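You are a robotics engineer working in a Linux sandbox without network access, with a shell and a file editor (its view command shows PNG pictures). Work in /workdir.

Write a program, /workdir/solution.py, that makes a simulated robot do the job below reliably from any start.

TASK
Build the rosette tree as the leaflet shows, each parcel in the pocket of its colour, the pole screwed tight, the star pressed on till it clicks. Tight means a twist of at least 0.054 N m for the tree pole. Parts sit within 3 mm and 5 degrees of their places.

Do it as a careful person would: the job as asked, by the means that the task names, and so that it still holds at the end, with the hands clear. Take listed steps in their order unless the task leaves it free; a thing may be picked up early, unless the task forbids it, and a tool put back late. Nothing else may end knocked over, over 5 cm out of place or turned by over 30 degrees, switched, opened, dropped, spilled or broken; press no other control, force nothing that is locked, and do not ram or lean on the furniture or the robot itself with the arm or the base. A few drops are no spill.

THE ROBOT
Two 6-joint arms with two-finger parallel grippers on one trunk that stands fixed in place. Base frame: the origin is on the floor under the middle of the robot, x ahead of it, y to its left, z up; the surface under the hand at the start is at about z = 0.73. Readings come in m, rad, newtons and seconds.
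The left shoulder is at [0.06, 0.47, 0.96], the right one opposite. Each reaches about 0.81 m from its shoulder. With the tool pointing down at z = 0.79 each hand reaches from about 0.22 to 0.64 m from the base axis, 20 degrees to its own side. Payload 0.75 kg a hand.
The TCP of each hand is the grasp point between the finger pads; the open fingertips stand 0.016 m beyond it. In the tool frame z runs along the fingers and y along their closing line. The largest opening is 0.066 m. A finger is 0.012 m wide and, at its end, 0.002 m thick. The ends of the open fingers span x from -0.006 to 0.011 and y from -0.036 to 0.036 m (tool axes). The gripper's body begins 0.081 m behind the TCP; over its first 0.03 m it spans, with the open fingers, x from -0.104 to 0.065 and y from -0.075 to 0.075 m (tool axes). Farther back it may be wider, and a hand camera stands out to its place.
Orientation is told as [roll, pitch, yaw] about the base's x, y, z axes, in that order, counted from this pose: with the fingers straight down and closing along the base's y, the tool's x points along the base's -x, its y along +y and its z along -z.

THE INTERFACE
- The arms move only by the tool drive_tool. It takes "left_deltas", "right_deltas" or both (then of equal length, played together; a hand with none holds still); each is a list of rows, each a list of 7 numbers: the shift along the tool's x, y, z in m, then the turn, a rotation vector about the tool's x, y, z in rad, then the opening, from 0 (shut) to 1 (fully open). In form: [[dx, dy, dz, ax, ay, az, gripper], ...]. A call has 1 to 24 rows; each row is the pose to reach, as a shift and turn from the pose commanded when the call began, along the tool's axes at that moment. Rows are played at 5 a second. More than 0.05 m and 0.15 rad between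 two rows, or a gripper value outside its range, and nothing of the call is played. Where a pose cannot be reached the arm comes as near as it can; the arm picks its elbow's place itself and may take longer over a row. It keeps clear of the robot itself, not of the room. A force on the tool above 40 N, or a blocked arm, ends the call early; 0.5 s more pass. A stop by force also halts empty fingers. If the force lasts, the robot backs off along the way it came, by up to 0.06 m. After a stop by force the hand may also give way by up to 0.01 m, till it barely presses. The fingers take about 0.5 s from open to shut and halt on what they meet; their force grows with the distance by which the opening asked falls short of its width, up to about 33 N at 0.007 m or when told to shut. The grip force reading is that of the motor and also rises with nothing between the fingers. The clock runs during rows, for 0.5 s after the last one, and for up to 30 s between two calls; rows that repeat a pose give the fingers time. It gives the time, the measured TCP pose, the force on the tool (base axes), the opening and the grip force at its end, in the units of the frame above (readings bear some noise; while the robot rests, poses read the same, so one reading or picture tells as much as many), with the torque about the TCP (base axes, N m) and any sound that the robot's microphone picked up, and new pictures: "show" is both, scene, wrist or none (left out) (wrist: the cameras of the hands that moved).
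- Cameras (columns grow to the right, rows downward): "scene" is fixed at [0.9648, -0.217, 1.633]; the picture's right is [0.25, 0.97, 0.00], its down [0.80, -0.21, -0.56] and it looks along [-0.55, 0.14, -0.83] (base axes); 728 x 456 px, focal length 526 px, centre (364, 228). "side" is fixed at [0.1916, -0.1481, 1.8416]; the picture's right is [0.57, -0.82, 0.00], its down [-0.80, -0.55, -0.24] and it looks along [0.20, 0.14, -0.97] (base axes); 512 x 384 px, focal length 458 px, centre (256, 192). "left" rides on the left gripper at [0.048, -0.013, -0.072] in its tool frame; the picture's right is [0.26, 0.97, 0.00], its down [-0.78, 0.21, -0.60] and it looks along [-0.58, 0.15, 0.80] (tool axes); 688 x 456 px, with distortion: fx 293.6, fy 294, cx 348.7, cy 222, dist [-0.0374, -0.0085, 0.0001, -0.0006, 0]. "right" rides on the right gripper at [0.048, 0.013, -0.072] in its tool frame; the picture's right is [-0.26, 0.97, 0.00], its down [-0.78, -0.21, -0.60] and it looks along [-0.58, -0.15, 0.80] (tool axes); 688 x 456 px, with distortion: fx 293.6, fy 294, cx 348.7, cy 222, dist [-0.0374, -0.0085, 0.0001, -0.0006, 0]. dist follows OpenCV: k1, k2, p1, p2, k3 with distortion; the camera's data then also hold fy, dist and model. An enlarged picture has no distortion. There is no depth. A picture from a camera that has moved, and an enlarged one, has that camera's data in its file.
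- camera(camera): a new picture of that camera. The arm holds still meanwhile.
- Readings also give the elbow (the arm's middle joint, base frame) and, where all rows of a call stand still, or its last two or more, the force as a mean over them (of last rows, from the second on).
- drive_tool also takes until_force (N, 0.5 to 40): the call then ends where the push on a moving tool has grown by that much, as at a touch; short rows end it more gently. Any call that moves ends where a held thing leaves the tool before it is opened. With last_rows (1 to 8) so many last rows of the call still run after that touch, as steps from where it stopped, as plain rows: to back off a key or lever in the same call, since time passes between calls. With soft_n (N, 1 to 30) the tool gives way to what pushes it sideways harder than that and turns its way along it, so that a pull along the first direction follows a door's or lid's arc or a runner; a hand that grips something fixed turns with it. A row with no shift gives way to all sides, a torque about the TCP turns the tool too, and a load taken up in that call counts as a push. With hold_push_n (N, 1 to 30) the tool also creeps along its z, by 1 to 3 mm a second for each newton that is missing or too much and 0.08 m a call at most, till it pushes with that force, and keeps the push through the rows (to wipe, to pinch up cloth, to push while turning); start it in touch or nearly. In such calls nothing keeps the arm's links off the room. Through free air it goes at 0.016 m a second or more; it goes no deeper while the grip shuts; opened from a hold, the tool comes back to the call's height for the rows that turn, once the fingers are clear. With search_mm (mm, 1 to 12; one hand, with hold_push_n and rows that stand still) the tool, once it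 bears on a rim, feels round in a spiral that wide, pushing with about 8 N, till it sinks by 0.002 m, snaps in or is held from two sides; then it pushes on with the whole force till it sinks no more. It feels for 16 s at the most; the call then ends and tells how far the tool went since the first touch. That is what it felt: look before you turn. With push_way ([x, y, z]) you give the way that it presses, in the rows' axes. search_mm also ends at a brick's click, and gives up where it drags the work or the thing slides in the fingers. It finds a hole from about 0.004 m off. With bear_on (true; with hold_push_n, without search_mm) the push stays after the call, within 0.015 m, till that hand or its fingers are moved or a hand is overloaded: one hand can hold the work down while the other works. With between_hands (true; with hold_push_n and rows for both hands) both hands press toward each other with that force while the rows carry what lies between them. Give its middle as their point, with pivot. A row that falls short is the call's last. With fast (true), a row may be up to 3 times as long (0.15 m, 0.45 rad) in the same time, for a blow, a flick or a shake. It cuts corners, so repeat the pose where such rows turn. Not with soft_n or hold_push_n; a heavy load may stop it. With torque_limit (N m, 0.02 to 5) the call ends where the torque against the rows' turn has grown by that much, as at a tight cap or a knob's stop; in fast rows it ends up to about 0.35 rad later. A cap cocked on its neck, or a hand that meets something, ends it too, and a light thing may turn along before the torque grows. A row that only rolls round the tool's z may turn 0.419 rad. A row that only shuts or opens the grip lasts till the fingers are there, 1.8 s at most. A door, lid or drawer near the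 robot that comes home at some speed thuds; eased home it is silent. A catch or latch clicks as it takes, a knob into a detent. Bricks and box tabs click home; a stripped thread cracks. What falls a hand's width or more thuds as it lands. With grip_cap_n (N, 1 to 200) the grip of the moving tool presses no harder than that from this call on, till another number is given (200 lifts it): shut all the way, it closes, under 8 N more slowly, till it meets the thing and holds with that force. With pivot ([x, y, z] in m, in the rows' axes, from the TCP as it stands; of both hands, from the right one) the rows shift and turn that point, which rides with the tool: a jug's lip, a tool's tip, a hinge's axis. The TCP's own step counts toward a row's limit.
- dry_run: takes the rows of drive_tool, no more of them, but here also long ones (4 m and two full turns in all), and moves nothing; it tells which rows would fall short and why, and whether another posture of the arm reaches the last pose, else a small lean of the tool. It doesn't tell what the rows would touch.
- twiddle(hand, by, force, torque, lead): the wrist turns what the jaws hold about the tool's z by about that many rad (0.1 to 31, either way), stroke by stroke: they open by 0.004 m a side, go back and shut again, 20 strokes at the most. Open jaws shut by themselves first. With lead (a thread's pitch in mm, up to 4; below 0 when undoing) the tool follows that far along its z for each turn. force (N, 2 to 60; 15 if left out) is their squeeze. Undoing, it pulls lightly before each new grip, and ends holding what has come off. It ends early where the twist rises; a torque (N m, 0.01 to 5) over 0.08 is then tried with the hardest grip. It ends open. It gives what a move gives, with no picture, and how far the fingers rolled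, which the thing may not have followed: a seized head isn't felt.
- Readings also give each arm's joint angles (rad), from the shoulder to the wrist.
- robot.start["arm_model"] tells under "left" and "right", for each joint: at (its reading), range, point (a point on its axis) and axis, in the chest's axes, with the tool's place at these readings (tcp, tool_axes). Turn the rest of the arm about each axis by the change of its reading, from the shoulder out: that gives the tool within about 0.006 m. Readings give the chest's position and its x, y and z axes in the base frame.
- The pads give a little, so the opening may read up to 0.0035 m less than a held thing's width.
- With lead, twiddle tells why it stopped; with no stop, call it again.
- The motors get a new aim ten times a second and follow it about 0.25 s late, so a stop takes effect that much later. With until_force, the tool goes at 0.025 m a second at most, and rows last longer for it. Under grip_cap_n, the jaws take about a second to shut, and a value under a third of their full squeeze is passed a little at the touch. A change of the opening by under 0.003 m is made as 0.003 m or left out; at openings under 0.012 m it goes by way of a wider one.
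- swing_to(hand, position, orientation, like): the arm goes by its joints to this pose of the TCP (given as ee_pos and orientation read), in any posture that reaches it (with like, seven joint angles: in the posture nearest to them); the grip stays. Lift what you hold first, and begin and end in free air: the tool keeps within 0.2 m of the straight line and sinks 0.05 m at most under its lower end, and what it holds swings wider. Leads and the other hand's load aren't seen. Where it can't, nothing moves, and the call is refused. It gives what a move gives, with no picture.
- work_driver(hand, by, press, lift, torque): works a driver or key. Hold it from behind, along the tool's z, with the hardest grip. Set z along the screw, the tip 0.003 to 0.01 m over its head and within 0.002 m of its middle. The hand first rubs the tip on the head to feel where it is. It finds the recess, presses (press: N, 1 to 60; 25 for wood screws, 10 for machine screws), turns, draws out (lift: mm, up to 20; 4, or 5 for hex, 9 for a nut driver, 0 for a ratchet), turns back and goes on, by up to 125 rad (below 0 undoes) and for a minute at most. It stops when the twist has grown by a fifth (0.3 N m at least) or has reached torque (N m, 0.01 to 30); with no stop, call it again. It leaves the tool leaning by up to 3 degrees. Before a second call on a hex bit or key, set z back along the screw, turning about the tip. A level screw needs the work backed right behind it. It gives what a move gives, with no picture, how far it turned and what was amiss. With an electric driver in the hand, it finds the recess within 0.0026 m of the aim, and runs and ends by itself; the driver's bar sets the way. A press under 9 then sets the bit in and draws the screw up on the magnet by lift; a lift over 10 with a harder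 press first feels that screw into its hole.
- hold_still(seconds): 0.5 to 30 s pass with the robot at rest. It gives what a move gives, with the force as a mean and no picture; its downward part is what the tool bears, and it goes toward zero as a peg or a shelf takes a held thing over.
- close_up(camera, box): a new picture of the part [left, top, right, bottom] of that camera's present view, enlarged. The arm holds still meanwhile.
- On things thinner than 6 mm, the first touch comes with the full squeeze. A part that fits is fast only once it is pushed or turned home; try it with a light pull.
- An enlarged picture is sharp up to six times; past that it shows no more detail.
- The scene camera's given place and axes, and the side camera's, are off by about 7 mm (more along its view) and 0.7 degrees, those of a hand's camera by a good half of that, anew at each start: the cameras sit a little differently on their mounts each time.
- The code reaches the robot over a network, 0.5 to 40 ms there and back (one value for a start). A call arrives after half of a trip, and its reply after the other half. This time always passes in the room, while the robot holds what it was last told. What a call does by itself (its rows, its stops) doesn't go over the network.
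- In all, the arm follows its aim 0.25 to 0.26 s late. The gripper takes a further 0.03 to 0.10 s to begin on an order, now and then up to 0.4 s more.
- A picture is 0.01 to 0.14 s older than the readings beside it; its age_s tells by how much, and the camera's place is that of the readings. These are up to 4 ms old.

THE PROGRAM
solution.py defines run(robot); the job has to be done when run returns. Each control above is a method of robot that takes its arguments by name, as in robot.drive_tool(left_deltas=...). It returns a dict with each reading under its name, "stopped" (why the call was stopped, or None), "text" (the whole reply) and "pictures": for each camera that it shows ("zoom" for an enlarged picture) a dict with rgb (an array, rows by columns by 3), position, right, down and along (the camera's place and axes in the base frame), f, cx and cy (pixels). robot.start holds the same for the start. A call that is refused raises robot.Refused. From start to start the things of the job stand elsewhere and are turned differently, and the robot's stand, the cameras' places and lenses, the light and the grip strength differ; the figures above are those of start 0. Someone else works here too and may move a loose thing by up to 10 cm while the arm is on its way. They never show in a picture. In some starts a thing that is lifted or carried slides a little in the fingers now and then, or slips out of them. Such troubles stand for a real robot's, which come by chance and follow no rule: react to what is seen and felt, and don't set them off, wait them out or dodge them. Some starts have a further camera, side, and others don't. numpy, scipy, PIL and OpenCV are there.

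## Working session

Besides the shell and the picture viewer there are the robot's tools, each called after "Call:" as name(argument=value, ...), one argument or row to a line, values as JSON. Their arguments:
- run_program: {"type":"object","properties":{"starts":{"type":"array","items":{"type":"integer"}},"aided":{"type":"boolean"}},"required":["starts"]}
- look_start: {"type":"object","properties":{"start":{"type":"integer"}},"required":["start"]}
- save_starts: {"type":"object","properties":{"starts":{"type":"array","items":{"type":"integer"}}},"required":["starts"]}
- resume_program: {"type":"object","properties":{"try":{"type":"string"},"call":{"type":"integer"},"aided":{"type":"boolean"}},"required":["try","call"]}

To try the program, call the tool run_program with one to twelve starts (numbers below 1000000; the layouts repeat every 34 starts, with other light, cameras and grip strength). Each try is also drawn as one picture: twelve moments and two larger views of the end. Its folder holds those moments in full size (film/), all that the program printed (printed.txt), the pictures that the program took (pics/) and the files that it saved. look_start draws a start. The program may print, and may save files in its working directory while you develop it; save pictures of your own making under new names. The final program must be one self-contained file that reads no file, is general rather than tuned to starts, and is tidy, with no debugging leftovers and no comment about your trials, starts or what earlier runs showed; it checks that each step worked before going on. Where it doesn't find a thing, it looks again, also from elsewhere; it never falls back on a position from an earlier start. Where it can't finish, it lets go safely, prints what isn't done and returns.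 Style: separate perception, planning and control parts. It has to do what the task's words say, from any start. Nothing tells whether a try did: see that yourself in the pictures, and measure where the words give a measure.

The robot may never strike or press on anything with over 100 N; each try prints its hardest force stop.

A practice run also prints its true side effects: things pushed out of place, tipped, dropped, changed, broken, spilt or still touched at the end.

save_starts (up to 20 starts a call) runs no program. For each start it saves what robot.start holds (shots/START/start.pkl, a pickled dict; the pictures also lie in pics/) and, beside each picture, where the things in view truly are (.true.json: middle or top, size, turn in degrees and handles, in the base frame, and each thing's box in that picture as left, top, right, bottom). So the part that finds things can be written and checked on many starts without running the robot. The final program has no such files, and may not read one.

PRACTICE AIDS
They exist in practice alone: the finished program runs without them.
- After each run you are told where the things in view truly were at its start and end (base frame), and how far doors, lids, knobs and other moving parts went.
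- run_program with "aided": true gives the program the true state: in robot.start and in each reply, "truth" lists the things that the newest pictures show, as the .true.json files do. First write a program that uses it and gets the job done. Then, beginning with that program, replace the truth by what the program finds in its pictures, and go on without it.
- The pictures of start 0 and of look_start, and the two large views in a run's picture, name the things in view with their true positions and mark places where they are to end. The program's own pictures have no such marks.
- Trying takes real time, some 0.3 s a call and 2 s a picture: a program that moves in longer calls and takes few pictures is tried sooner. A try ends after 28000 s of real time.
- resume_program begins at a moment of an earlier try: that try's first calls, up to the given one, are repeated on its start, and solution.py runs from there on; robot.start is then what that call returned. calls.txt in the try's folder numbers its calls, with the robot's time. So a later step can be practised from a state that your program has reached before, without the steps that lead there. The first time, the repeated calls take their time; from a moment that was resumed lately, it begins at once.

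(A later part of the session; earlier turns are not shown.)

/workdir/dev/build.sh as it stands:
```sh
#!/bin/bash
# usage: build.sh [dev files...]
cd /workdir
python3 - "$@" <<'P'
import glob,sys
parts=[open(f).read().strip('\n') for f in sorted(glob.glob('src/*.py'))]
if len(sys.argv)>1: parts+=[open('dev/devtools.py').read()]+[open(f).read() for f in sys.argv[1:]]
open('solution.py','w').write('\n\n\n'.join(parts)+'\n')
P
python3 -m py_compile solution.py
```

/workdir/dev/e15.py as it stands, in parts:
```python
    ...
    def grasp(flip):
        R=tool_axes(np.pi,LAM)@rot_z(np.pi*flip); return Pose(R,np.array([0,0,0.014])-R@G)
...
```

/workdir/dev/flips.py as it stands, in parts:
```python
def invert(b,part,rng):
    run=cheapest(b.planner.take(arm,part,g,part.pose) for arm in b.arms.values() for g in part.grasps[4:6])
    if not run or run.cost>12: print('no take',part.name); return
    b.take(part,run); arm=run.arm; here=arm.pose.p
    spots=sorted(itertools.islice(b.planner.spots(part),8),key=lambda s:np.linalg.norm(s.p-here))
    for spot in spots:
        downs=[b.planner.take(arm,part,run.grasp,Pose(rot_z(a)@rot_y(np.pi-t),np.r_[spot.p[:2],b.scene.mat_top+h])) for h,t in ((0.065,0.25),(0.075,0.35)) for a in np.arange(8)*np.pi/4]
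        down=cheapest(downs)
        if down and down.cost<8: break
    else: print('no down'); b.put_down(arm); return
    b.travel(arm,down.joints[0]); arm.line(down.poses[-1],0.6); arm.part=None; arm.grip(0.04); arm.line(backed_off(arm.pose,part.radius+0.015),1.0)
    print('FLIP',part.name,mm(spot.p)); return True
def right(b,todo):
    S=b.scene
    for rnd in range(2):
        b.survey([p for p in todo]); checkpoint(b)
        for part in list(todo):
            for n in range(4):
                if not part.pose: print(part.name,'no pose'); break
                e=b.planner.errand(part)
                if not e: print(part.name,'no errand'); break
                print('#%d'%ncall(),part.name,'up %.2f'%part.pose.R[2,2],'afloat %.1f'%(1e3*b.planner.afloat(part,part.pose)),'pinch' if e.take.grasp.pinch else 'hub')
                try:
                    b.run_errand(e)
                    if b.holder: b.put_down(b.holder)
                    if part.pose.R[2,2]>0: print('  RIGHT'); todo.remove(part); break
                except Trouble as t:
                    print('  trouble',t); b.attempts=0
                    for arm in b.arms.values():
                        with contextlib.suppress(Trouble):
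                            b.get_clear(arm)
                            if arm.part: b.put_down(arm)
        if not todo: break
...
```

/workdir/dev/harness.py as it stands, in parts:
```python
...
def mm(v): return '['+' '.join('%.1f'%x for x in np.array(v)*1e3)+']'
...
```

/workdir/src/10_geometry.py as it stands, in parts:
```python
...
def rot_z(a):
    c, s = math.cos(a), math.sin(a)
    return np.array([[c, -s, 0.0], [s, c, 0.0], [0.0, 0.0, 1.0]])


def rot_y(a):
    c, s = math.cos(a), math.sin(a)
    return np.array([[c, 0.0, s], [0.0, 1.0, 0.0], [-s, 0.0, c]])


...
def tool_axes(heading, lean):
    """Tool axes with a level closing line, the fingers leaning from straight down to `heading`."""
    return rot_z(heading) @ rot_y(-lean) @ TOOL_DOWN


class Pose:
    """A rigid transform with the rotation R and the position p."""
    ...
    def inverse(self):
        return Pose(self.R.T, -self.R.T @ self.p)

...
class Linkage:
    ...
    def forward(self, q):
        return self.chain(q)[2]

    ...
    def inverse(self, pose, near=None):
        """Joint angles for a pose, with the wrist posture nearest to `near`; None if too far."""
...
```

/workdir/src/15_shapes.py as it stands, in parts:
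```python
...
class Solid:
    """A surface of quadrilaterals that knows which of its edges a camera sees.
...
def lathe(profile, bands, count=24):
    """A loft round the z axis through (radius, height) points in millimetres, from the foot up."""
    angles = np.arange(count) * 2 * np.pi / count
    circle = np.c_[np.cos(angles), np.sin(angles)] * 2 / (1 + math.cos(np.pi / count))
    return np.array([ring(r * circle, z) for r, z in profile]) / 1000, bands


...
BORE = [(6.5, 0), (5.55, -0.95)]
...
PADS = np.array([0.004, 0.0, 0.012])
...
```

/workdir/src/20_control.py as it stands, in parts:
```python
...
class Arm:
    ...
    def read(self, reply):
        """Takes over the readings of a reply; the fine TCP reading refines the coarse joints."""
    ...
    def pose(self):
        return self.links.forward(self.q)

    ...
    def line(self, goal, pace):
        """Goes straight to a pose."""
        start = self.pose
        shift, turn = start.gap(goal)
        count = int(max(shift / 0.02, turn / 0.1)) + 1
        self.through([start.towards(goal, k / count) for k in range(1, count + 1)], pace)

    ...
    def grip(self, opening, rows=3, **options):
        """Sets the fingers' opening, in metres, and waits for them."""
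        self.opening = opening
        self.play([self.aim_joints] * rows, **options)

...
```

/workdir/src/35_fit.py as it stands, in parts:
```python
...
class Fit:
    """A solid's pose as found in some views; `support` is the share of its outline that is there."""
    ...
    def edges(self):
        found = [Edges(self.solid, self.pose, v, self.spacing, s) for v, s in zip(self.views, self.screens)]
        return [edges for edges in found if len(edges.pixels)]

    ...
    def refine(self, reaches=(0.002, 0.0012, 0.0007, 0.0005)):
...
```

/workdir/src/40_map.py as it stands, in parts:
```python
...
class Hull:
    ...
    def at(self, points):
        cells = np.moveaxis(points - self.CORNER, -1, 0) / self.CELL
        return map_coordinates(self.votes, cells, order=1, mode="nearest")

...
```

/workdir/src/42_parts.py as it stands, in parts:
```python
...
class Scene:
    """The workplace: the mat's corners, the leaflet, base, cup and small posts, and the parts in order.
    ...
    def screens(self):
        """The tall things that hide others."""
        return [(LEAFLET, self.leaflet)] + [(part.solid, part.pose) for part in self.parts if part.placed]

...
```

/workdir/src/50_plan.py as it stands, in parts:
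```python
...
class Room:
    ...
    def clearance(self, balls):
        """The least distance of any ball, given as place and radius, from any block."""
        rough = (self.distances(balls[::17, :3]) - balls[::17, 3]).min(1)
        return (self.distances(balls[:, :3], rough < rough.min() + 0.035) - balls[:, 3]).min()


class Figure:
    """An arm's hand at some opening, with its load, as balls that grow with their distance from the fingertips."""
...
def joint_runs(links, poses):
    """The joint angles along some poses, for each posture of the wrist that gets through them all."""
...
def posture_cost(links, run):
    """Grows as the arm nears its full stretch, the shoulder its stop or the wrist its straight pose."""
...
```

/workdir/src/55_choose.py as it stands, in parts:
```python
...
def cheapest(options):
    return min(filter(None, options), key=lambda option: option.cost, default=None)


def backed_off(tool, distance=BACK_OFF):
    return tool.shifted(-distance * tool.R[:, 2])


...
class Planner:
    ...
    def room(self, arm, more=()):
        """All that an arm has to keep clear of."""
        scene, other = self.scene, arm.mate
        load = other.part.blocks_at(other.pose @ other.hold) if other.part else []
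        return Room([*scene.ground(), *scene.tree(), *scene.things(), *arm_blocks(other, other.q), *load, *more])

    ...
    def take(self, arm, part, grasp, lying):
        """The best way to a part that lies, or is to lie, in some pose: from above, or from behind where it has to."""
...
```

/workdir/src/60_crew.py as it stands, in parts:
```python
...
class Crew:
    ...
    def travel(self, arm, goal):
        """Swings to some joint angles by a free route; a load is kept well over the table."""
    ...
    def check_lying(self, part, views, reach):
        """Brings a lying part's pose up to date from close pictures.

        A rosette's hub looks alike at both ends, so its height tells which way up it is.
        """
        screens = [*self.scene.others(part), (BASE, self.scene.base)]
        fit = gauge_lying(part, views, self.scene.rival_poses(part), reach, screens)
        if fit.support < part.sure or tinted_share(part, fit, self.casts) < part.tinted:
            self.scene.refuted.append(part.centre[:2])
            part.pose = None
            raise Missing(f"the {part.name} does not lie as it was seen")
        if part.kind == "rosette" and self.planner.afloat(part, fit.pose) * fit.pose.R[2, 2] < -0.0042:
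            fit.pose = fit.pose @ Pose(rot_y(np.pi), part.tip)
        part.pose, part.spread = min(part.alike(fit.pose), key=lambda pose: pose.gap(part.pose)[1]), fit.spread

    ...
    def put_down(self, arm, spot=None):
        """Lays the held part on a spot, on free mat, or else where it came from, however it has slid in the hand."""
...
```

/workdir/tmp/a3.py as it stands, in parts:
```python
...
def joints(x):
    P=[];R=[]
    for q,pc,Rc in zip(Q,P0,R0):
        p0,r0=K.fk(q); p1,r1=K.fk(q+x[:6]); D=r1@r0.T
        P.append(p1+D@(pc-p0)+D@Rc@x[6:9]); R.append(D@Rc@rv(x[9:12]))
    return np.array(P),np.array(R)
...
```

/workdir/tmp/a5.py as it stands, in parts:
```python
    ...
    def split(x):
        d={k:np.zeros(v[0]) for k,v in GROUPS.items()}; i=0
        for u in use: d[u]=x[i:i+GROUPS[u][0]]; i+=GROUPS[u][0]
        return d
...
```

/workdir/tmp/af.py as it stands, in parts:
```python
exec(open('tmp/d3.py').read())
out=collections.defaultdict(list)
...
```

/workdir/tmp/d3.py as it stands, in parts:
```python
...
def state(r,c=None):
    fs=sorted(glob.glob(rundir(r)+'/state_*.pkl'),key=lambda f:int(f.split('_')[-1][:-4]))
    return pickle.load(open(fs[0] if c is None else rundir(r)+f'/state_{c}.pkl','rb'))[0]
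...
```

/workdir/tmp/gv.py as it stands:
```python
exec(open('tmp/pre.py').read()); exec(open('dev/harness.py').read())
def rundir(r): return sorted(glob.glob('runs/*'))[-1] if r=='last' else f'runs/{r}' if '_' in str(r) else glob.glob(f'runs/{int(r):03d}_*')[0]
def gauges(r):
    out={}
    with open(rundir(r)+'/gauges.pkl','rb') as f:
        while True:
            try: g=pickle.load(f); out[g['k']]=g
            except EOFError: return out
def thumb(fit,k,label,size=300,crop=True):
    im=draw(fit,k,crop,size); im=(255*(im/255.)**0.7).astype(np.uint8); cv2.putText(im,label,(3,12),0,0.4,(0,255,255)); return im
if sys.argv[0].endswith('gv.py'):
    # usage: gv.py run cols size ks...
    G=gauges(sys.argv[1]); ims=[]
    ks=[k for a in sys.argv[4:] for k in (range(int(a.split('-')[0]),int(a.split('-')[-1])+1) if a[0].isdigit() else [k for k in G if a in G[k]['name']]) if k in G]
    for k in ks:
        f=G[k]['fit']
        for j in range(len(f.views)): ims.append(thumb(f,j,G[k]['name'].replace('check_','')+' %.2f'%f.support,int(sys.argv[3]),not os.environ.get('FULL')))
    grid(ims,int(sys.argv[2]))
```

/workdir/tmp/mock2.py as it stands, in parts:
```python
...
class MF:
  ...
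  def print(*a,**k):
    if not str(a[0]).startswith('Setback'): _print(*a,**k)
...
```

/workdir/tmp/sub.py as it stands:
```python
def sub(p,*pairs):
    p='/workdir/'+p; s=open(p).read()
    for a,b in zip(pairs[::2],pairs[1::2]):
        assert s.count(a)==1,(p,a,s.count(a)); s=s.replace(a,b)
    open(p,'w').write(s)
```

Call:
run_program(
  starts=[25,8],
)

```text
start 25: the program ran to its end; ended at 170 s after 190 calls; force stops 0; side effects: none; picture: runs/067_start25/film.png
truly, at the start (base frame, m): red toy parcel middle [0.412, -0.025, 0.751], turned -159.0 degrees; blue toy parcel middle [0.471, -0.007, 0.751], turned 164.0 degrees; red toy parcel middle [0.383, 0.041, 0.751], turned 94.0 degrees; blue toy parcel middle [0.368, -0.089, 0.751], turned -122.0 degrees; tree trunk middle [0.639, 0.382, 0.755], turned -37.0 degrees; giant green rosette middle [0.632, 0.252, 0.751], turned -90.0 degrees; red spacer bead middle [0.456, 0.141, 0.744], turned -147.0 degrees; huge cream rosette middle [0.721, -0.318, 0.751], turned -180.0 degrees; red spacer bead middle [0.352, 0.219, 0.744], turned 104.0 degrees; large green rosette middle [0.542, -0.167, 0.75], turned -90.0 degrees; red spacer bead middle [0.491, 0.376, 0.735], turned -87.0 degrees; medium cream rosette middle [0.542, 0.14, 0.75], turned -90.0 degrees; red spacer bead middle [0.358, -0.005, 0.744], turned 11.0 degrees; small green rosette middle [0.469, -0.345, 0.75], turned -60.0 degrees; red spacer bead middle [0.459, 0.053, 0.744], turned 47.0 degrees; little cream rosette middle [0.479, 0.305, 0.749], turned -132.0 degrees
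truly, at the end (base frame, m): red toy parcel middle [0.412, -0.025, 0.751], turned -159.0 degrees; blue toy parcel middle [0.471, -0.007, 0.751], turned 164.0 degrees; red toy parcel middle [0.383, 0.041, 0.751], turned 94.0 degrees; blue toy parcel middle [0.368, -0.089, 0.751], turned -122.0 degrees; tree trunk middle [0.639, 0.382, 0.755], turned -37.0 degrees; giant green rosette middle [0.632, 0.252, 0.751], turned -90.0 degrees; red spacer bead middle [0.456, 0.141, 0.744], turned -147.0 degrees; huge cream rosette middle [0.721, -0.318, 0.751], turned -180.0 degrees; red spacer bead middle [0.352, 0.219, 0.744], turned 104.0 degrees; large green rosette middle [0.542, -0.167, 0.75], turned -90.0 degrees; red spacer bead middle [0.491, 0.376, 0.735], turned -87.0 degrees; medium cream rosette middle [0.542, 0.14, 0.75], turned -90.0 degrees; red spacer bead middle [0.358, -0.005, 0.744], turned 11.0 degrees; small green rosette middle [0.469, -0.345, 0.75], turned -60.0 degrees; red spacer bead middle [0.459, 0.053, 0.744], turned 47.0 degrees; little cream rosette middle [0.479, 0.305, 0.749], turned -132.0 degrees
no take giant green rosette
no take medium cream rosette
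no take little cream rosette
calls 190 real 180s

start 8: the program ran to its end; ended at 250 s after 251 calls; force stops 0; side effects: none; picture: runs/067_start8/film.png
truly, at the start (base frame, m): red toy parcel middle [0.4, -0.055, 0.751], turned -57.0 degrees; blue toy parcel middle [0.314, 0.113, 0.751], turned -72.0 degrees; red toy parcel middle [0.301, 0.001, 0.751], turned -58.0 degrees; blue toy parcel middle [0.624, -0.02, 0.751], turned -53.0 degrees; tree trunk middle [0.576, 0.132, 0.764], turned 25.0 degrees; giant green rosette middle [0.637, 0.313, 0.751], turned 76.0 degrees; red spacer bead middle [0.47, 0.341, 0.74], turned 163.0 degrees; huge cream rosette middle [0.585, -0.364, 0.75], turned 128.0 degrees; red spacer bead middle [0.37, 0.238, 0.744], turned 103.0 degrees; large green rosette middle [0.507, -0.175, 0.75], turned 171.0 degrees; red spacer bead middle [0.421, 0.349, 0.735], turned 46.0 degrees; medium cream rosette middle [0.428, 0.133, 0.75], turned -177.0 degrees; red spacer bead middle [0.505, 0.109, 0.744], turned 51.0 degrees; small green rosette middle [0.439, -0.333, 0.75], turned 79.0 degrees; red spacer bead middle [0.346, 0.057, 0.744], turned -22.0 degrees; little cream rosette middle [0.331, 0.306, 0.749], turned -75.0 degrees
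truly, at the end (base frame, m): red toy parcel middle [0.4, -0.055, 0.751], turned -57.0 degrees; blue toy parcel middle [0.314, 0.113, 0.751], turned -72.0 degrees; red toy parcel middle [0.301, 0.001, 0.751], turned -58.0 degrees; blue toy parcel middle [0.624, -0.02, 0.751], turned -53.0 degrees; tree trunk middle [0.576, 0.132, 0.764], turned 25.0 degrees; giant green rosette middle [0.637, 0.313, 0.751], turned 76.0 degrees; red spacer bead middle [0.47, 0.341, 0.74], turned 163.0 degrees; huge cream rosette middle [0.585, -0.365, 0.75], turned 132.0 degrees; red spacer bead middle [0.37, 0.238, 0.744], turned 103.0 degrees; large green rosette middle [0.507, -0.175, 0.75], turned 171.0 degrees; red spacer bead middle [0.421, 0.349, 0.735], turned 46.0 degrees; medium cream rosette middle [0.428, 0.133, 0.75], turned -177.0 degrees; red spacer bead middle [0.505, 0.109, 0.744], turned 51.0 degrees; small green rosette middle [0.439, -0.333, 0.75], turned 79.0 degrees; red spacer bead middle [0.346, 0.057, 0.744], turned -22.0 degrees; little cream rosette middle [0.331, 0.306, 0.749], turned -75.0 degrees
no down
no take small green rosette
no down
trouble the tiny green rosette does not lie as it was seen
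calls 251 real 270s
```

```bash
cd /workdir && grep -v nudge runs/067_start8/log.txt | tail -32; cat tmp/m_a.txt; ls runs/067_start8/*.pkl runs/067_start25/*.pkl
```

```text
#94 98s SURVEY missing: []
#99 118s    g1 check_lying huge_cream_rosette n1 sup 0.56 d [0.7 -1.5 -0.4] [0.7 -0.1 -6.4]
#99 118s       tinted 0.96
#104 122s    g2 check_lying huge_cream_rosette n2 sup 0.66 d [0.1 1.1 0.6] [0.4 -0.1 -0.3]
#104 122s       tinted 0.93
#110 130s    grip 0.0191 1.2
#114 136s    g3 check_held huge_cream_rosette n1 sup 0.85 d [-1.2 -0.2 0.1] [0.0 -0.0 -0.0]
#123 149s    g4 check_lying huge_cream_rosette n1 sup 0.37 d [0.2 -1.9 -0.7] [-0.0 0.0 1.7]
#123 149s       tinted 0.95
#127 155s    g5 check_lying tiny_green_rosette n1 sup 0.42 d [0.6 -0.2 0.1] [-1.2 -0.2 -2.1]
#127 156s       tinted 0.34
#132 163s    g6 check_lying tiny_green_rosette n2 sup 0.57 d [0.1 0.2 0.2] [-0.0 -1.3 5.9]
#132 163s       tinted 0.30
#138 173s    grip 0.0168 1.8
#142 182s    g7 check_held tiny_green_rosette n1 sup 0.65 d [-0.2 -0.0 -0.1] [-0.0 0.0 0.0]
#151 195s    g8 check_lying tiny_green_rosette n1 sup 0.27 d [0.1 -0.9 -1.0] [-0.0 -0.0 0.1]
#151 195s TROUBLE the tiny green rosette does not lie as it was seen
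#251 270s SURVEY missing: []
The pole is screwed in with about 0.125 N m.
L8 base [522.  -7.] left 0 cpu 106 blup:R22*
The pole is screwed in with about 0.125 N m.
L20 base [526.  -7.] left 0 cpu 96 redp:R25*
The pole is screwed in with about 0.125 N m.
L2 base [524.  -9.] left 0 cpu 84 blup:R11*
runs/067_start25/state_190.pkl
runs/067_start25/state_94.pkl
runs/067_start25/survey_190.pkl
runs/067_start25/survey_94.pkl
runs/067_start8/gauges.pkl
runs/067_start8/nudges.pkl
runs/067_start8/state_153.pkl
runs/067_start8/state_251.pkl
runs/067_start8/survey_251.pkl
runs/067_start8/survey_94.pkl
```

```bash
cd /workdir && cat > tmp/af2.py <<'EOF'
exec(open('tmp/d3.py').read())
def old(radius,foot):
    hull = [(0, -15), (radius, -foot), (radius, 5.4 - foot), (11.1, -11.7)]
    return Solid(lathe(hull + [(11, -11.6), (11, 0)] + BORE + [(5.55, -14)], [None] * 4 + ["wood"] * 2 + ["bore"] * 2))
P={p.name.replace(' ','_'):p for p in Scene().parts}
for r in ('067_start8','065_start30'):
    G=gauges(r); row=[]
    for g in G.values():
        n=g['name'].split()[-1]
        if g['f']=='gauge_lying' and 'rosette' in n:
            f=g['fit']; p=P[n]; R=p.pleats[0]; o=old(R,24-0.6*(68-R)/7.2)
            a,c=[Fit(s,f.views,f.pose,f.spread,screens=f.screens[0][:-1]).refine() for s in (o,p.solid)]
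            row.append('%.2f/%.2f(%d/%d)'%(a.support,c.support,*[sum(len(e.pixels) for e in x.edges()) for x in (a,c)]))
    print(r,*row)
EOF
OMP_NUM_THREADS=1 python3 tmp/af2.py &
python3 - <<'EOF'
exec(open('/workdir/tmp/sub.py').read())
sub('/workdir/dev/flips.py','''def invert(b,part,rng):
    run=cheapest(b.planner.take(arm,part,g,part.pose) for arm in b.arms.values() for g in part.grasps[4:6])
    if not run or run.cost>12: print('no take',part.name); return
    b.take(part,run); arm=run.arm; here=arm.pose.p
    spots=sorted(itertools.islice(b.planner.spots(part),8),key=lambda s:np.linalg.norm(s.p-here))
    for spot in spots:
        downs=[b.planner.take(arm,part,run.grasp,Pose(rot_z(a)@rot_y(np.pi-t),np.r_[spot.p[:2],b.scene.mat_top+h])) for h,t in ((0.065,0.25),(0.075,0.35)) for a in np.arange(8)*np.pi/4]
        down=cheapest(downs)
        if down and down.cost<8: break
    else: print('no down'); b.put_down(arm); return
    b.travel(arm,down.joints[0]); arm.line(down.poses[-1],0.6); arm.part=None; arm.grip(0.04); arm.line(backed_off(arm.pose,part.radius+0.015),1.0)
    print('FLIP',part.name,mm(spot.p)); return True
''','''def plan_invert(b,part):
    runs=sorted(filter(None,(b.planner.take(arm,part,g,part.pose) for arm in b.arms.values() for g in [part.grasps[k] for k in (0,3,4)])),key=lambda r:r.cost-8*r.grasp.pose.R[2,2])
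    for run in runs[:3]:
        arm=run.arm; room=b.planner.room(arm); F=Figure(arm,0.04)
        spots=sorted(itertools.islice(b.planner.spots(part),6),key=lambda s:np.linalg.norm(s.p-part.centre))
        for lean,h in ((1.7,0.105),(1.5,0.085),(1.3,0.07)):
            for spot in spots:
                for a in math.atan2(*(spot.p-arm.links.shoulder)[1::-1])+np.array([0,.4,-.4,.8,-.8]):
                    R=tool_axes(a,lean)@rot_z(np.pi); T=Pose(R,np.r_[spot.p[:2],b.scene.mat_top+h]-R@PADS)
                    for J in joint_runs(arm.links,[T,backed_off(T,part.radius+0.01)]):
                        if posture_cost(arm.links,J)<6 and min(room.clearance(F.at(q)) for q in J)>0.004: return run,spot,J
def invert(b,part,rng):
    plan=plan_invert(b,part)
    if not plan: print('no plan',part.name); return
    run,spot,J=plan; b.take(part,run); arm=run.arm
    b.travel(arm,J[0]); arm.part=None; arm.grip(0.04); arm.line(backed_off(arm.pose,part.radius+0.01),1.0)
    part.pose=spot; print('FLIP',part.name,mm(spot.p)); return True
''')
EOF
cat > tmp/f9.py <<'EOF'
exec(open('tmp/d3.py').read()); exec(open('dev/flips.py').read())
for r in ('067_start25','067_start8'):
    b=state(r); print(r)
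    for p in b.scene.parts:
        if p.kind=='rosette' and p.pose:
            x=plan_invert(b,p); print(p.name,x and (x[0].arm.side,round(x[0].cost,1),round(math.acos(-x[0].grasp.pose.R[2,2]),2),mm(x[1].p),mm(x[0].arm.links.forward(x[2][0]).p),x[2][0].round(1)))
EOF
OMP_NUM_THREADS=1 python3 tmp/f9.py; wait
```

```text
067_start25
067_start8 0.51/0.54(154/153) 0.66/0.64(208/207) 0.33/0.34(96/95) 0.43/0.43(154/154) 0.56/0.57(212/211) 0.26/0.26(116/116)
065_start30 0.61/0.62(160/162) 0.65/0.66(309/311) 0.72/0.72(116/117) 0.58/0.58(159/160) 0.43/0.51(305/307) 0.67/0.68(115/116) 0.66/0.66(159/160) 0.67/0.67(307/308) 0.68/0.69(117/116) 0.58/0.57(159/160) 0.49/0.50(307/309) 0.59/0.61(115/116) 0.63/0.65(164/163) 0.62/0.60(316/316) 0.73/0.75(118/117) 0.55/0.56(159/160) 0.61/0.59(308/309) 0.72/0.72(115/116) 0.75/0.74(152/151) 0.71/0.69(159/159) 0.63/0.64(312/313) 0.73/0.74(120/120)Traceback (most recent call last):
  File "<stdin>", line 2, in <module>
  File "<string>", line 2, in sub
FileNotFoundError: [Errno 2] No such file or directory: '/workdir//workdir/dev/flips.py'
Traceback (most recent call last):
  File "/workdir/tmp/f9.py", line 6, in <module>
    x=plan_invert(b,p); print(p.name,x and (x[0].arm.side,round(x[0].cost,1),round(math.acos(-x[0].grasp.pose.R[2,2]),2),mm(x[1].p),mm(x[0].arm.links.forward(x[2][0]).p),x[2][0].round(1)))
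      ^^^^^^^^^^^
NameError: name 'plan_invert' is not defined
```

```bash
cd /workdir && python3 - <<'EOF'
s=open('dev/flips.py').read()
s='''def plan_invert(b,part):
    runs=sorted(filter(None,(b.planner.take(arm,part,g,part.pose) for arm in b.arms.values() for g in [part.grasps[k] for k in (0,3,4)])),key=lambda r:r.cost-8*r.grasp.pose.R[2,2])
    for run in runs[:3]:
        arm=run.arm; room=b.planner.room(arm); F=Figure(arm,0.04)
        spots=sorted(itertools.islice(b.planner.spots(part),6),key=lambda s:np.linalg.norm(s.p-part.centre))
        for lean,h in ((1.7,0.105),(1.5,0.085),(1.3,0.07)):
            for spot in spots:
                for a in math.atan2(*(spot.p-arm.links.shoulder)[1::-1])+np.array([0,.4,-.4,.8,-.8]):
                    R=tool_axes(a,lean)@rot_z(np.pi); T=Pose(R,np.r_[spot.p[:2],b.scene.mat_top+h]-R@PADS)
                    for J in joint_runs(arm.links,[T,backed_off(T,part.radius+0.01)]):
                        if posture_cost(arm.links,J)<6 and min(room.clearance(F.at(q)) for q in J)>0.004: return run,spot,J
def invert(b,part,rng):
    plan=plan_invert(b,part)
    if not plan: print('no plan',part.name); return
    run,spot,J=plan; b.take(part,run); arm=run.arm
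    b.travel(arm,J[0]); arm.part=None; arm.grip(0.04); arm.line(backed_off(arm.pose,part.radius+0.01),1.0)
    part.pose=spot; print('FLIP',part.name,mm(spot.p)); return True
'''+s[s.index('def right'):]
open('dev/flips.py','w').write(s)
EOF
OMP_NUM_THREADS=1 python3 tmp/f9.py; dev/build.sh dev/harness.py dev/flips.py
```

```text
067_start25
giant green rosette None
huge cream rosette None
large green rosette None
medium cream rosette None
small green rosette None
little cream rosette None
tiny green rosette None
067_start8
giant green rosette None
huge cream rosette None
large green rosette None
medium cream rosette None
small green rosette None
little cream rosette None
tiny green rosette None
```

```bash
cd /workdir && cat > tmp/f10.py <<'EOF'
exec(open('tmp/d3.py').read())
b=state('067_start25'); part=b.scene.parts[12]; arm=b.arms['left']; room=b.planner.room(arm); F=Figure(arm,0.04)
print([bool(b.planner.take(arm,part,part.grasps[k],part.pose)) for k in (0,3,4)])
for spot in list(itertools.islice(b.planner.spots(part),6)):
  print(mm(spot.p))
  for lean,h in ((1.5,0.085),):
    for a in math.atan2(*(spot.p-arm.links.shoulder)[1::-1])+np.array([0,.4,-.8]):
        R=tool_axes(a,lean)@rot_z(np.pi); T=Pose(R,np.r_[spot.p[:2],b.scene.mat_top+h]-R@PADS)
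        for s in (0,np.pi):
            q=arm.links.inverse(T,np.full(6,s)); print('   ',q is not None and (q.round(2),round(room.clearance(F.at(q)),3)))
EOF
OMP_NUM_THREADS=1 python3 tmp/f10.py | head -30
```

```text
[True, True, False]
[376.5 306.5 765.0]
    (array([-0.48,  0.85,  2.7 ,  0.  , -1.91,  3.14]), np.float64(-0.047))
    (array([-0.48,  0.85,  2.7 ,  3.14,  1.91, -0.  ]), np.float64(-0.047))
    (array([-0.95,  0.79,  2.6 , -0.87, -1.66,  2.95]), np.float64(-0.047))
    (array([-0.95,  0.79,  2.6 ,  2.27,  1.66, -0.19]), np.float64(-0.047))
    (array([ 0.15,  0.75,  2.36,  1.43, -1.5 ,  3.11]), np.float64(-0.019))
    (array([ 0.15,  0.75,  2.36, -1.71,  1.5 , -0.03]), np.float64(-0.019))
[541.5 141.5 765.0]
    (array([-0.6 ,  0.83,  1.94,  0.  , -1.13,  3.14]), np.float64(-0.028))
    (array([-0.6 ,  0.83,  1.94, -3.14,  1.13, -0.  ]), np.float64(-0.028))
    (array([-0.81,  0.86,  1.83, -0.68, -1.14, -2.87]), np.float64(-0.028))
    (array([-0.81,  0.86,  1.83,  2.46,  1.14,  0.28]), np.float64(-0.028))
    (array([-0.26,  0.97,  1.53,  1.26, -1.26,  2.53]), np.float64(-0.028))
    (array([-0.26,  0.97,  1.53, -1.89,  1.26, -0.61]), np.float64(-0.028))
[376.5 141.5 765.0]
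    (array([-0.8 ,  0.75,  2.4 ,  0.  , -1.51,  3.14]), np.float64(-0.019))
    (array([-0.8 ,  0.75,  2.4 ,  3.14,  1.51, -0.  ]), np.float64(-0.019))
    (array([-1.11,  0.75,  2.3 , -0.71, -1.44, -3.09]), np.float64(-0.047))
    (array([-1.11,  0.75,  2.3 ,  2.43,  1.44,  0.05]), np.float64(-0.047))
    (array([-0.35,  0.8 ,  2.05,  1.29, -1.41,  2.86]), np.float64(-0.028))
    (array([-0.35,  0.8 ,  2.05, -1.85,  1.41, -0.28]), np.float64(-0.028))
[376.5 -293.5 765.0]
    False
    False
    False
    False
    False
    False
[511.5 201.5 765.0]
```

```bash
cd /workdir && python3 - <<'EOF'
s=open('dev/flips.py').read()
s='''def plan_invert(b,part):
    runs=sorted(filter(None,(b.planner.take(arm,part,g,part.pose) for arm in b.arms.values() for g in [part.grasps[k] for k in (0,3,4)])),key=lambda r:r.cost-8*r.grasp.pose.R[2,2])
    for run in runs[:2]:
        arm=run.arm; pose,part.pose=part.pose,None; room=b.planner.room(arm); part.pose=pose; F=Figure(arm,0.04)
        spots=sorted(itertools.islice(b.planner.spots(part),6),key=lambda s:np.linalg.norm(s.p-part.centre))
        for lean,h in ((1.5,0.085),(1.6,0.11),(1.7,0.14)):
            for spot in [pose]+spots:
                for a in math.atan2(*(spot.p-arm.links.shoulder)[1::-1])+np.array([.4,-.4,.8,-.8,1.2,-1.2]):
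                    R=tool_axes(a,lean)@rot_z(np.pi); T=Pose(R,np.r_[spot.p[:2],b.scene.mat_top+h]-R@PADS)
                    for J in joint_runs(arm.links,[T,backed_off(T,part.radius+0.01)]):
                        if posture_cost(arm.links,J)<6 and min(room.clearance(F.at(q)) for q in J)>0.004: return run,spot,J
'''+s[s.index('def invert'):]
open('dev/flips.py','w').write(s)
EOF
OMP_NUM_THREADS=1 python3 tmp/f9.py; dev/build.sh dev/harness.py dev/flips.py
```

```text
067_start25
giant green rosette None
huge cream rosette None
large green rosette None
medium cream rosette ('left', np.float64(0.6), 1.05, '[376.5 306.5 765.0]', '[373.2 317.4 877.3]', array([ 0.1,  0.7,  2.4, -1.7,  1.7, -0.1]))
small green rosette ('right', np.float64(0.5), 1.05, '[473.4 -343.8 763.4]', '[464.7 -351.1 877.3]', array([-0. ,  0.7,  2.4,  2.4,  1.7,  0. ]))
little cream rosette ('left', np.float64(0.5), 1.05, '[480.9 307.5 762.7]', '[472.7 315.4 877.3]', array([-0.1,  0.7,  2.3, -2.4,  1.6, -0.1]))
tiny green rosette ('right', np.float64(0.6), 1.05, '[612.1 -300.6 761.0]', '[606.9 -310.7 877.3]', array([-0. ,  0.9,  1.6, -1.1, -1.4, -2.6]))
067_start8
giant green rosette None
huge cream rosette None
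large green rosette None
medium cream rosette None
small green rosette ('right', np.float64(0.6), 1.05, '[439.6 -332.3 759.7]', '[439.4 -343.7 872.4]', array([-0.2,  0.8,  1.9,  1.5,  1.8,  0.4]))
little cream rosette ('left', np.float64(0.6), 1.05, '[330.4 306.8 760.4]', '[327.9 317.9 872.4]', array([ 0.2,  0.7,  2.5, -1.6,  1.7,  0.1]))
tiny green rosette ('right', np.float64(0.6), 1.05, '[360.3 -403.6 759.9]', '[358.5 -414.9 872.4]', array([-0.5,  0.7,  2.2,  1.3,  1.8,  0.2]))
```

```bash
cd /workdir && python3 - <<'EOF'
s=open('dev/flips.py').read()
s='''def plan_invert(b,part):
  for ks,roll,ways in (((12,),0,((1.75,0.095),(1.85,0.12))),((0,3,1),np.pi,((1.7,0.14),(1.85,0.16)))):
    runs=sorted(filter(None,(b.planner.take(arm,part,g,part.pose) for arm in b.arms.values() for g in [part.grasps[k] for k in ks])),key=lambda r:r.cost-8*r.grasp.pose.R[2,2])
    for run in runs[:2]:
        if run.cost>10: continue
        arm=run.arm; pose,part.pose=part.pose,None; room=b.planner.room(arm); part.pose=pose; F=Figure(arm,0.04)
        spots=sorted(itertools.islice(b.planner.spots(part),6),key=lambda s:np.linalg.norm(s.p-part.centre))
        for lean,h in ways:
            if lean+math.acos(-run.grasp.pose.R[2,2])<2.55: continue
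            for spot in [pose]+spots:
                for a in math.atan2(*(spot.p-arm.links.shoulder)[1::-1])+np.array([0,.4,-.4,.8,-.8,1.2,-1.2]):
                    R=tool_axes(a,lean)@rot_z(roll); T=Pose(R,np.r_[spot.p[:2],b.scene.mat_top+h]-R@PADS)
                    for J in joint_runs(arm.links,[T,backed_off(T,part.radius+0.01)]):
                        if posture_cost(arm.links,J)<6 and min(room.clearance(F.at(q)) for q in J)>0.004: return run,spot,J
'''+s[s.index('def invert'):]
open('dev/flips.py','w').write(s)
EOF
OMP_NUM_THREADS=1 python3 tmp/f9.py; dev/build.sh dev/harness.py dev/flips.py
```

```text
067_start25
giant green rosette ('left', np.float64(4.9), 0.85, '[633.5 255.6 767.2]', '[624.3 264.3 863.3]', array([-0.2,  1. ,  1.6,  0.6, -1.4, -0.3]))
huge cream rosette ('right', np.float64(3.2), 0.85, '[727.9 -315.3 765.4]', '[717.7 -322.6 839.6]', array([ 0.1,  1.2,  1.3, -0.6, -1.1,  0.4]))
large green rosette ('right', np.float64(8.7), 0.85, '[376.5 -293.5 765.6]', '[378.2 -305.9 839.6]', array([-0.1,  0.9,  2. ,  1.4,  1.8, -2.9]))
medium cream rosette ('left', np.float64(3.2), 0.85, '[436.5 216.5 765.0]', '[434.3 228.8 839.6]', array([-0.1,  0.9,  2. ,  1.2, -1.7, -0.2]))
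small green rosette ('right', np.float64(3.0), 0.85, '[473.4 -343.8 763.4]', '[467.7 -354.9 839.6]', array([-0.2,  0.9,  2.1, -1.3, -1.7,  0.2]))
little cream rosette ('left', np.float64(3.1), 0.85, '[480.9 307.5 762.7]', '[476.0 319.0 839.6]', array([ 0.1,  0.9,  2. ,  1.2, -1.7, -0.2]))
tiny green rosette ('right', np.float64(3.1), 0.85, '[612.1 -300.6 761.0]', '[599.6 -299.3 839.6]', array([ 0.5,  1. ,  1.8,  0.6, -1.4, -0.2]))
067_start8
giant green rosette ('left', np.float64(3.1), 0.85, '[636.2 314.0 761.9]', '[626.3 321.7 834.7]', array([-0.1,  1. ,  1.7,  0.6, -1.4, -0.2]))
huge cream rosette ('right', np.float64(3.3), 0.85, '[586.7 -367.1 759.4]', '[576.4 -374.1 834.7]', array([-0. ,  0.9,  1.9, -0.6, -1.5,  0.2]))
large green rosette ('right', np.float64(7.6), 0.85, '[506.7 -174.6 761.3]', '[494.4 -171.9 858.4]', array([ 0.9,  1. ,  1.7,  1.1, -1.6, -0.4]))
medium cream rosette ('left', np.float64(3.1), 0.85, '[490.5 231.5 760.1]', '[492.2 243.9 834.7]', array([-0.1,  1.1,  1.5, -1.6,  1.8,  2.5]))
small green rosette ('right', np.float64(3.1), 0.85, '[439.6 -332.3 759.7]', '[439.3 -344.8 834.7]', array([-0.2,  1. ,  1.8,  1.5,  1.8, -2.8]))
little cream rosette ('left', np.float64(3.0), 0.85, '[475.5 246.5 758.9]', '[472.1 258.5 834.7]', array([-0.1,  0.9,  1.9,  1.2, -1.7, -0.3]))
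tiny green rosette ('right', np.float64(3.0), 0.85, '[325.5 -323.5 758.3]', '[322.2 -335.6 834.7]', array([-0.3,  0.9,  2.4,  1.5,  1.7,  2.9]))
```

Call:
run_program(
  starts=[25,8],
)

```text
start 25: the program ran to its end; ended at 478 s after 448 calls; force stops 0; side effects: none; picture: runs/068_start25/film.png
truly, at the start (base frame, m): red toy parcel middle [0.412, -0.025, 0.751], turned -159.0 degrees; blue toy parcel middle [0.471, -0.007, 0.751], turned 164.0 degrees; red toy parcel middle [0.383, 0.041, 0.751], turned 94.0 degrees; blue toy parcel middle [0.368, -0.089, 0.751], turned -122.0 degrees; tree trunk middle [0.639, 0.382, 0.755], turned -37.0 degrees; giant green rosette middle [0.632, 0.252, 0.751], turned -90.0 degrees; red spacer bead middle [0.456, 0.141, 0.744], turned -147.0 degrees; huge cream rosette middle [0.721, -0.318, 0.751], turned -180.0 degrees; red spacer bead middle [0.352, 0.219, 0.744], turned 104.0 degrees; large green rosette middle [0.542, -0.167, 0.75], turned -90.0 degrees; red spacer bead middle [0.491, 0.376, 0.735], turned -87.0 degrees; medium cream rosette middle [0.542, 0.14, 0.75], turned -90.0 degrees; red spacer bead middle [0.358, -0.005, 0.744], turned 11.0 degrees; small green rosette middle [0.469, -0.345, 0.75], turned -60.0 degrees; red spacer bead middle [0.459, 0.053, 0.744], turned 47.0 degrees; little cream rosette middle [0.479, 0.305, 0.749], turned -132.0 degrees
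truly, at the end (base frame, m): red toy parcel middle [0.412, -0.025, 0.751], turned -159.0 degrees; blue toy parcel middle [0.471, -0.007, 0.751], turned 164.0 degrees; red toy parcel middle [0.383, 0.041, 0.751], turned 94.0 degrees; blue toy parcel middle [0.368, -0.089, 0.751], turned -122.0 degrees; tree trunk middle [0.639, 0.382, 0.755], turned -37.0 degrees; giant green rosette middle [0.525, 0.199, 0.751], turned 93.0 degrees; red spacer bead middle [0.456, 0.141, 0.744], turned -148.0 degrees; huge cream rosette middle [0.721, -0.318, 0.751], turned -180.0 degrees; red spacer bead middle [0.352, 0.219, 0.744], turned 104.0 degrees; large green rosette middle [0.542, -0.167, 0.75], turned -90.0 degrees; red spacer bead middle [0.491, 0.376, 0.735], turned -87.0 degrees; medium cream rosette middle [0.403, 0.26, 0.75], turned -8.0 degrees; red spacer bead middle [0.358, -0.005, 0.744], turned 11.0 degrees; small green rosette middle [0.469, -0.345, 0.75], turned -60.0 degrees; red spacer bead middle [0.459, 0.053, 0.744], turned 47.0 degrees; little cream rosette middle [0.479, 0.305, 0.749], turned -132.0 degrees
FLIP giant green rosette [632.1 254.5 767.2]
FLIP medium cream rosette [435.5 217.5 764.4]
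trouble the little cream rosette has shifted
#249 giant green rosette up 1.00 afloat 0.1 hub
  trouble the giant green rosette does not lie as it was seen
giant green rosette no pose
#279 medium cream rosette up 1.00 afloat -0.4 hub
  trouble the medium cream rosette does not lie as it was seen
medium cream rosette no pose
#409 giant green rosette up 1.00 afloat -1.2 hub
  trouble the giant green rosette does not lie as it was seen
giant green rosette no pose
#439 medium cream rosette up 1.00 afloat 1.7 hub
  trouble the medium cream rosette does not lie as it was seen
medium cream rosette no pose
calls 445 real 487s

start 8: the program ran to its end; ended at 563 s after 468 calls; force stops 0; side effects: tr rosette broken; tr rosette broken; picture: runs/068_start8/film.png
truly, at the start (base frame, m): red toy parcel middle [0.4, -0.055, 0.751], turned -57.0 degrees; blue toy parcel middle [0.314, 0.113, 0.751], turned -72.0 degrees; red toy parcel middle [0.301, 0.001, 0.751], turned -58.0 degrees; blue toy parcel middle [0.624, -0.02, 0.751], turned -53.0 degrees; tree trunk middle [0.576, 0.132, 0.764], turned 25.0 degrees; giant green rosette middle [0.637, 0.313, 0.751], turned 76.0 degrees; red spacer bead middle [0.47, 0.341, 0.74], turned 163.0 degrees; huge cream rosette middle [0.585, -0.364, 0.75], turned 128.0 degrees; red spacer bead middle [0.37, 0.238, 0.744], turned 103.0 degrees; large green rosette middle [0.507, -0.175, 0.75], turned 171.0 degrees; red spacer bead middle [0.421, 0.349, 0.735], turned 46.0 degrees; medium cream rosette middle [0.428, 0.133, 0.75], turned -177.0 degrees; red spacer bead middle [0.505, 0.109, 0.744], turned 51.0 degrees; small green rosette middle [0.439, -0.333, 0.75], turned 79.0 degrees; red spacer bead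 middle [0.346, 0.057, 0.744], turned -22.0 degrees; little cream rosette middle [0.331, 0.306, 0.749], turned -75.0 degrees
truly, at the end (base frame, m): red toy parcel middle [0.4, -0.055, 0.751], turned -57.0 degrees; blue toy parcel middle [0.314, 0.113, 0.751], turned -72.0 degrees; red toy parcel middle [0.301, 0.001, 0.751], turned -58.0 degrees; blue toy parcel middle [0.624, -0.02, 0.751], turned -53.0 degrees; tree trunk middle [0.576, 0.132, 0.764], turned 25.0 degrees; giant green rosette middle [0.637, 0.313, 0.751], turned 76.0 degrees; red spacer bead middle [0.47, 0.341, 0.74], turned 163.0 degrees; huge cream rosette middle [0.559, -0.378, 0.744], turned -59.0 degrees; red spacer bead middle [0.37, 0.238, 0.744], turned 103.0 degrees; large green rosette middle [0.507, -0.175, 0.75], turned 171.0 degrees; red spacer bead middle [0.421, 0.349, 0.735], turned 46.0 degrees; medium cream rosette middle [0.428, 0.133, 0.75], turned -177.0 degrees; red spacer bead middle [0.505, 0.109, 0.744], turned 51.0 degrees; small green rosette middle [0.466, -0.331, 0.745], turned 23.0 degrees; red spacer bead middle [0.346, 0.057, 0.744], turned -22.0 degrees; little cream rosette middle [0.331, 0.306, 0.749], turned -75.0 degrees
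FLIP huge cream rosette [586.8 -364.4 759.2]
FLIP small green rosette [439.9 -332.1 759.2]
FLIP tiny green rosette [325.5 -323.5 758.2]
#265 huge cream rosette up 0.99 afloat -2.0 hub
  trouble the huge cream rosette has shifted
#270 huge cream rosette up -1.00 afloat -0.6 pinch
  trouble the huge cream rosette does not lie as it was seen
huge cream rosette no pose
#303 small green rosette up 1.00 afloat -17.1 hub
  trouble the small green rosette has shifted
#310 small green rosette up -1.00 afloat -0.2 pinch
  RIGHT
#346 tiny green rosette up 0.72 afloat -14.4 hub
  trouble the tiny green rosette does not lie as it was seen
tiny green rosette no pose
#449 huge cream rosette up 0.83 afloat -45.3 hub
  trouble the huge cream rosette does not lie as it was seen
huge cream rosette no pose
#454 tiny green rosette up 0.64 afloat -28.3 hub
  trouble the tiny green rosette does not lie as it was seen
tiny green rosette no pose
calls 462 real 671s
```

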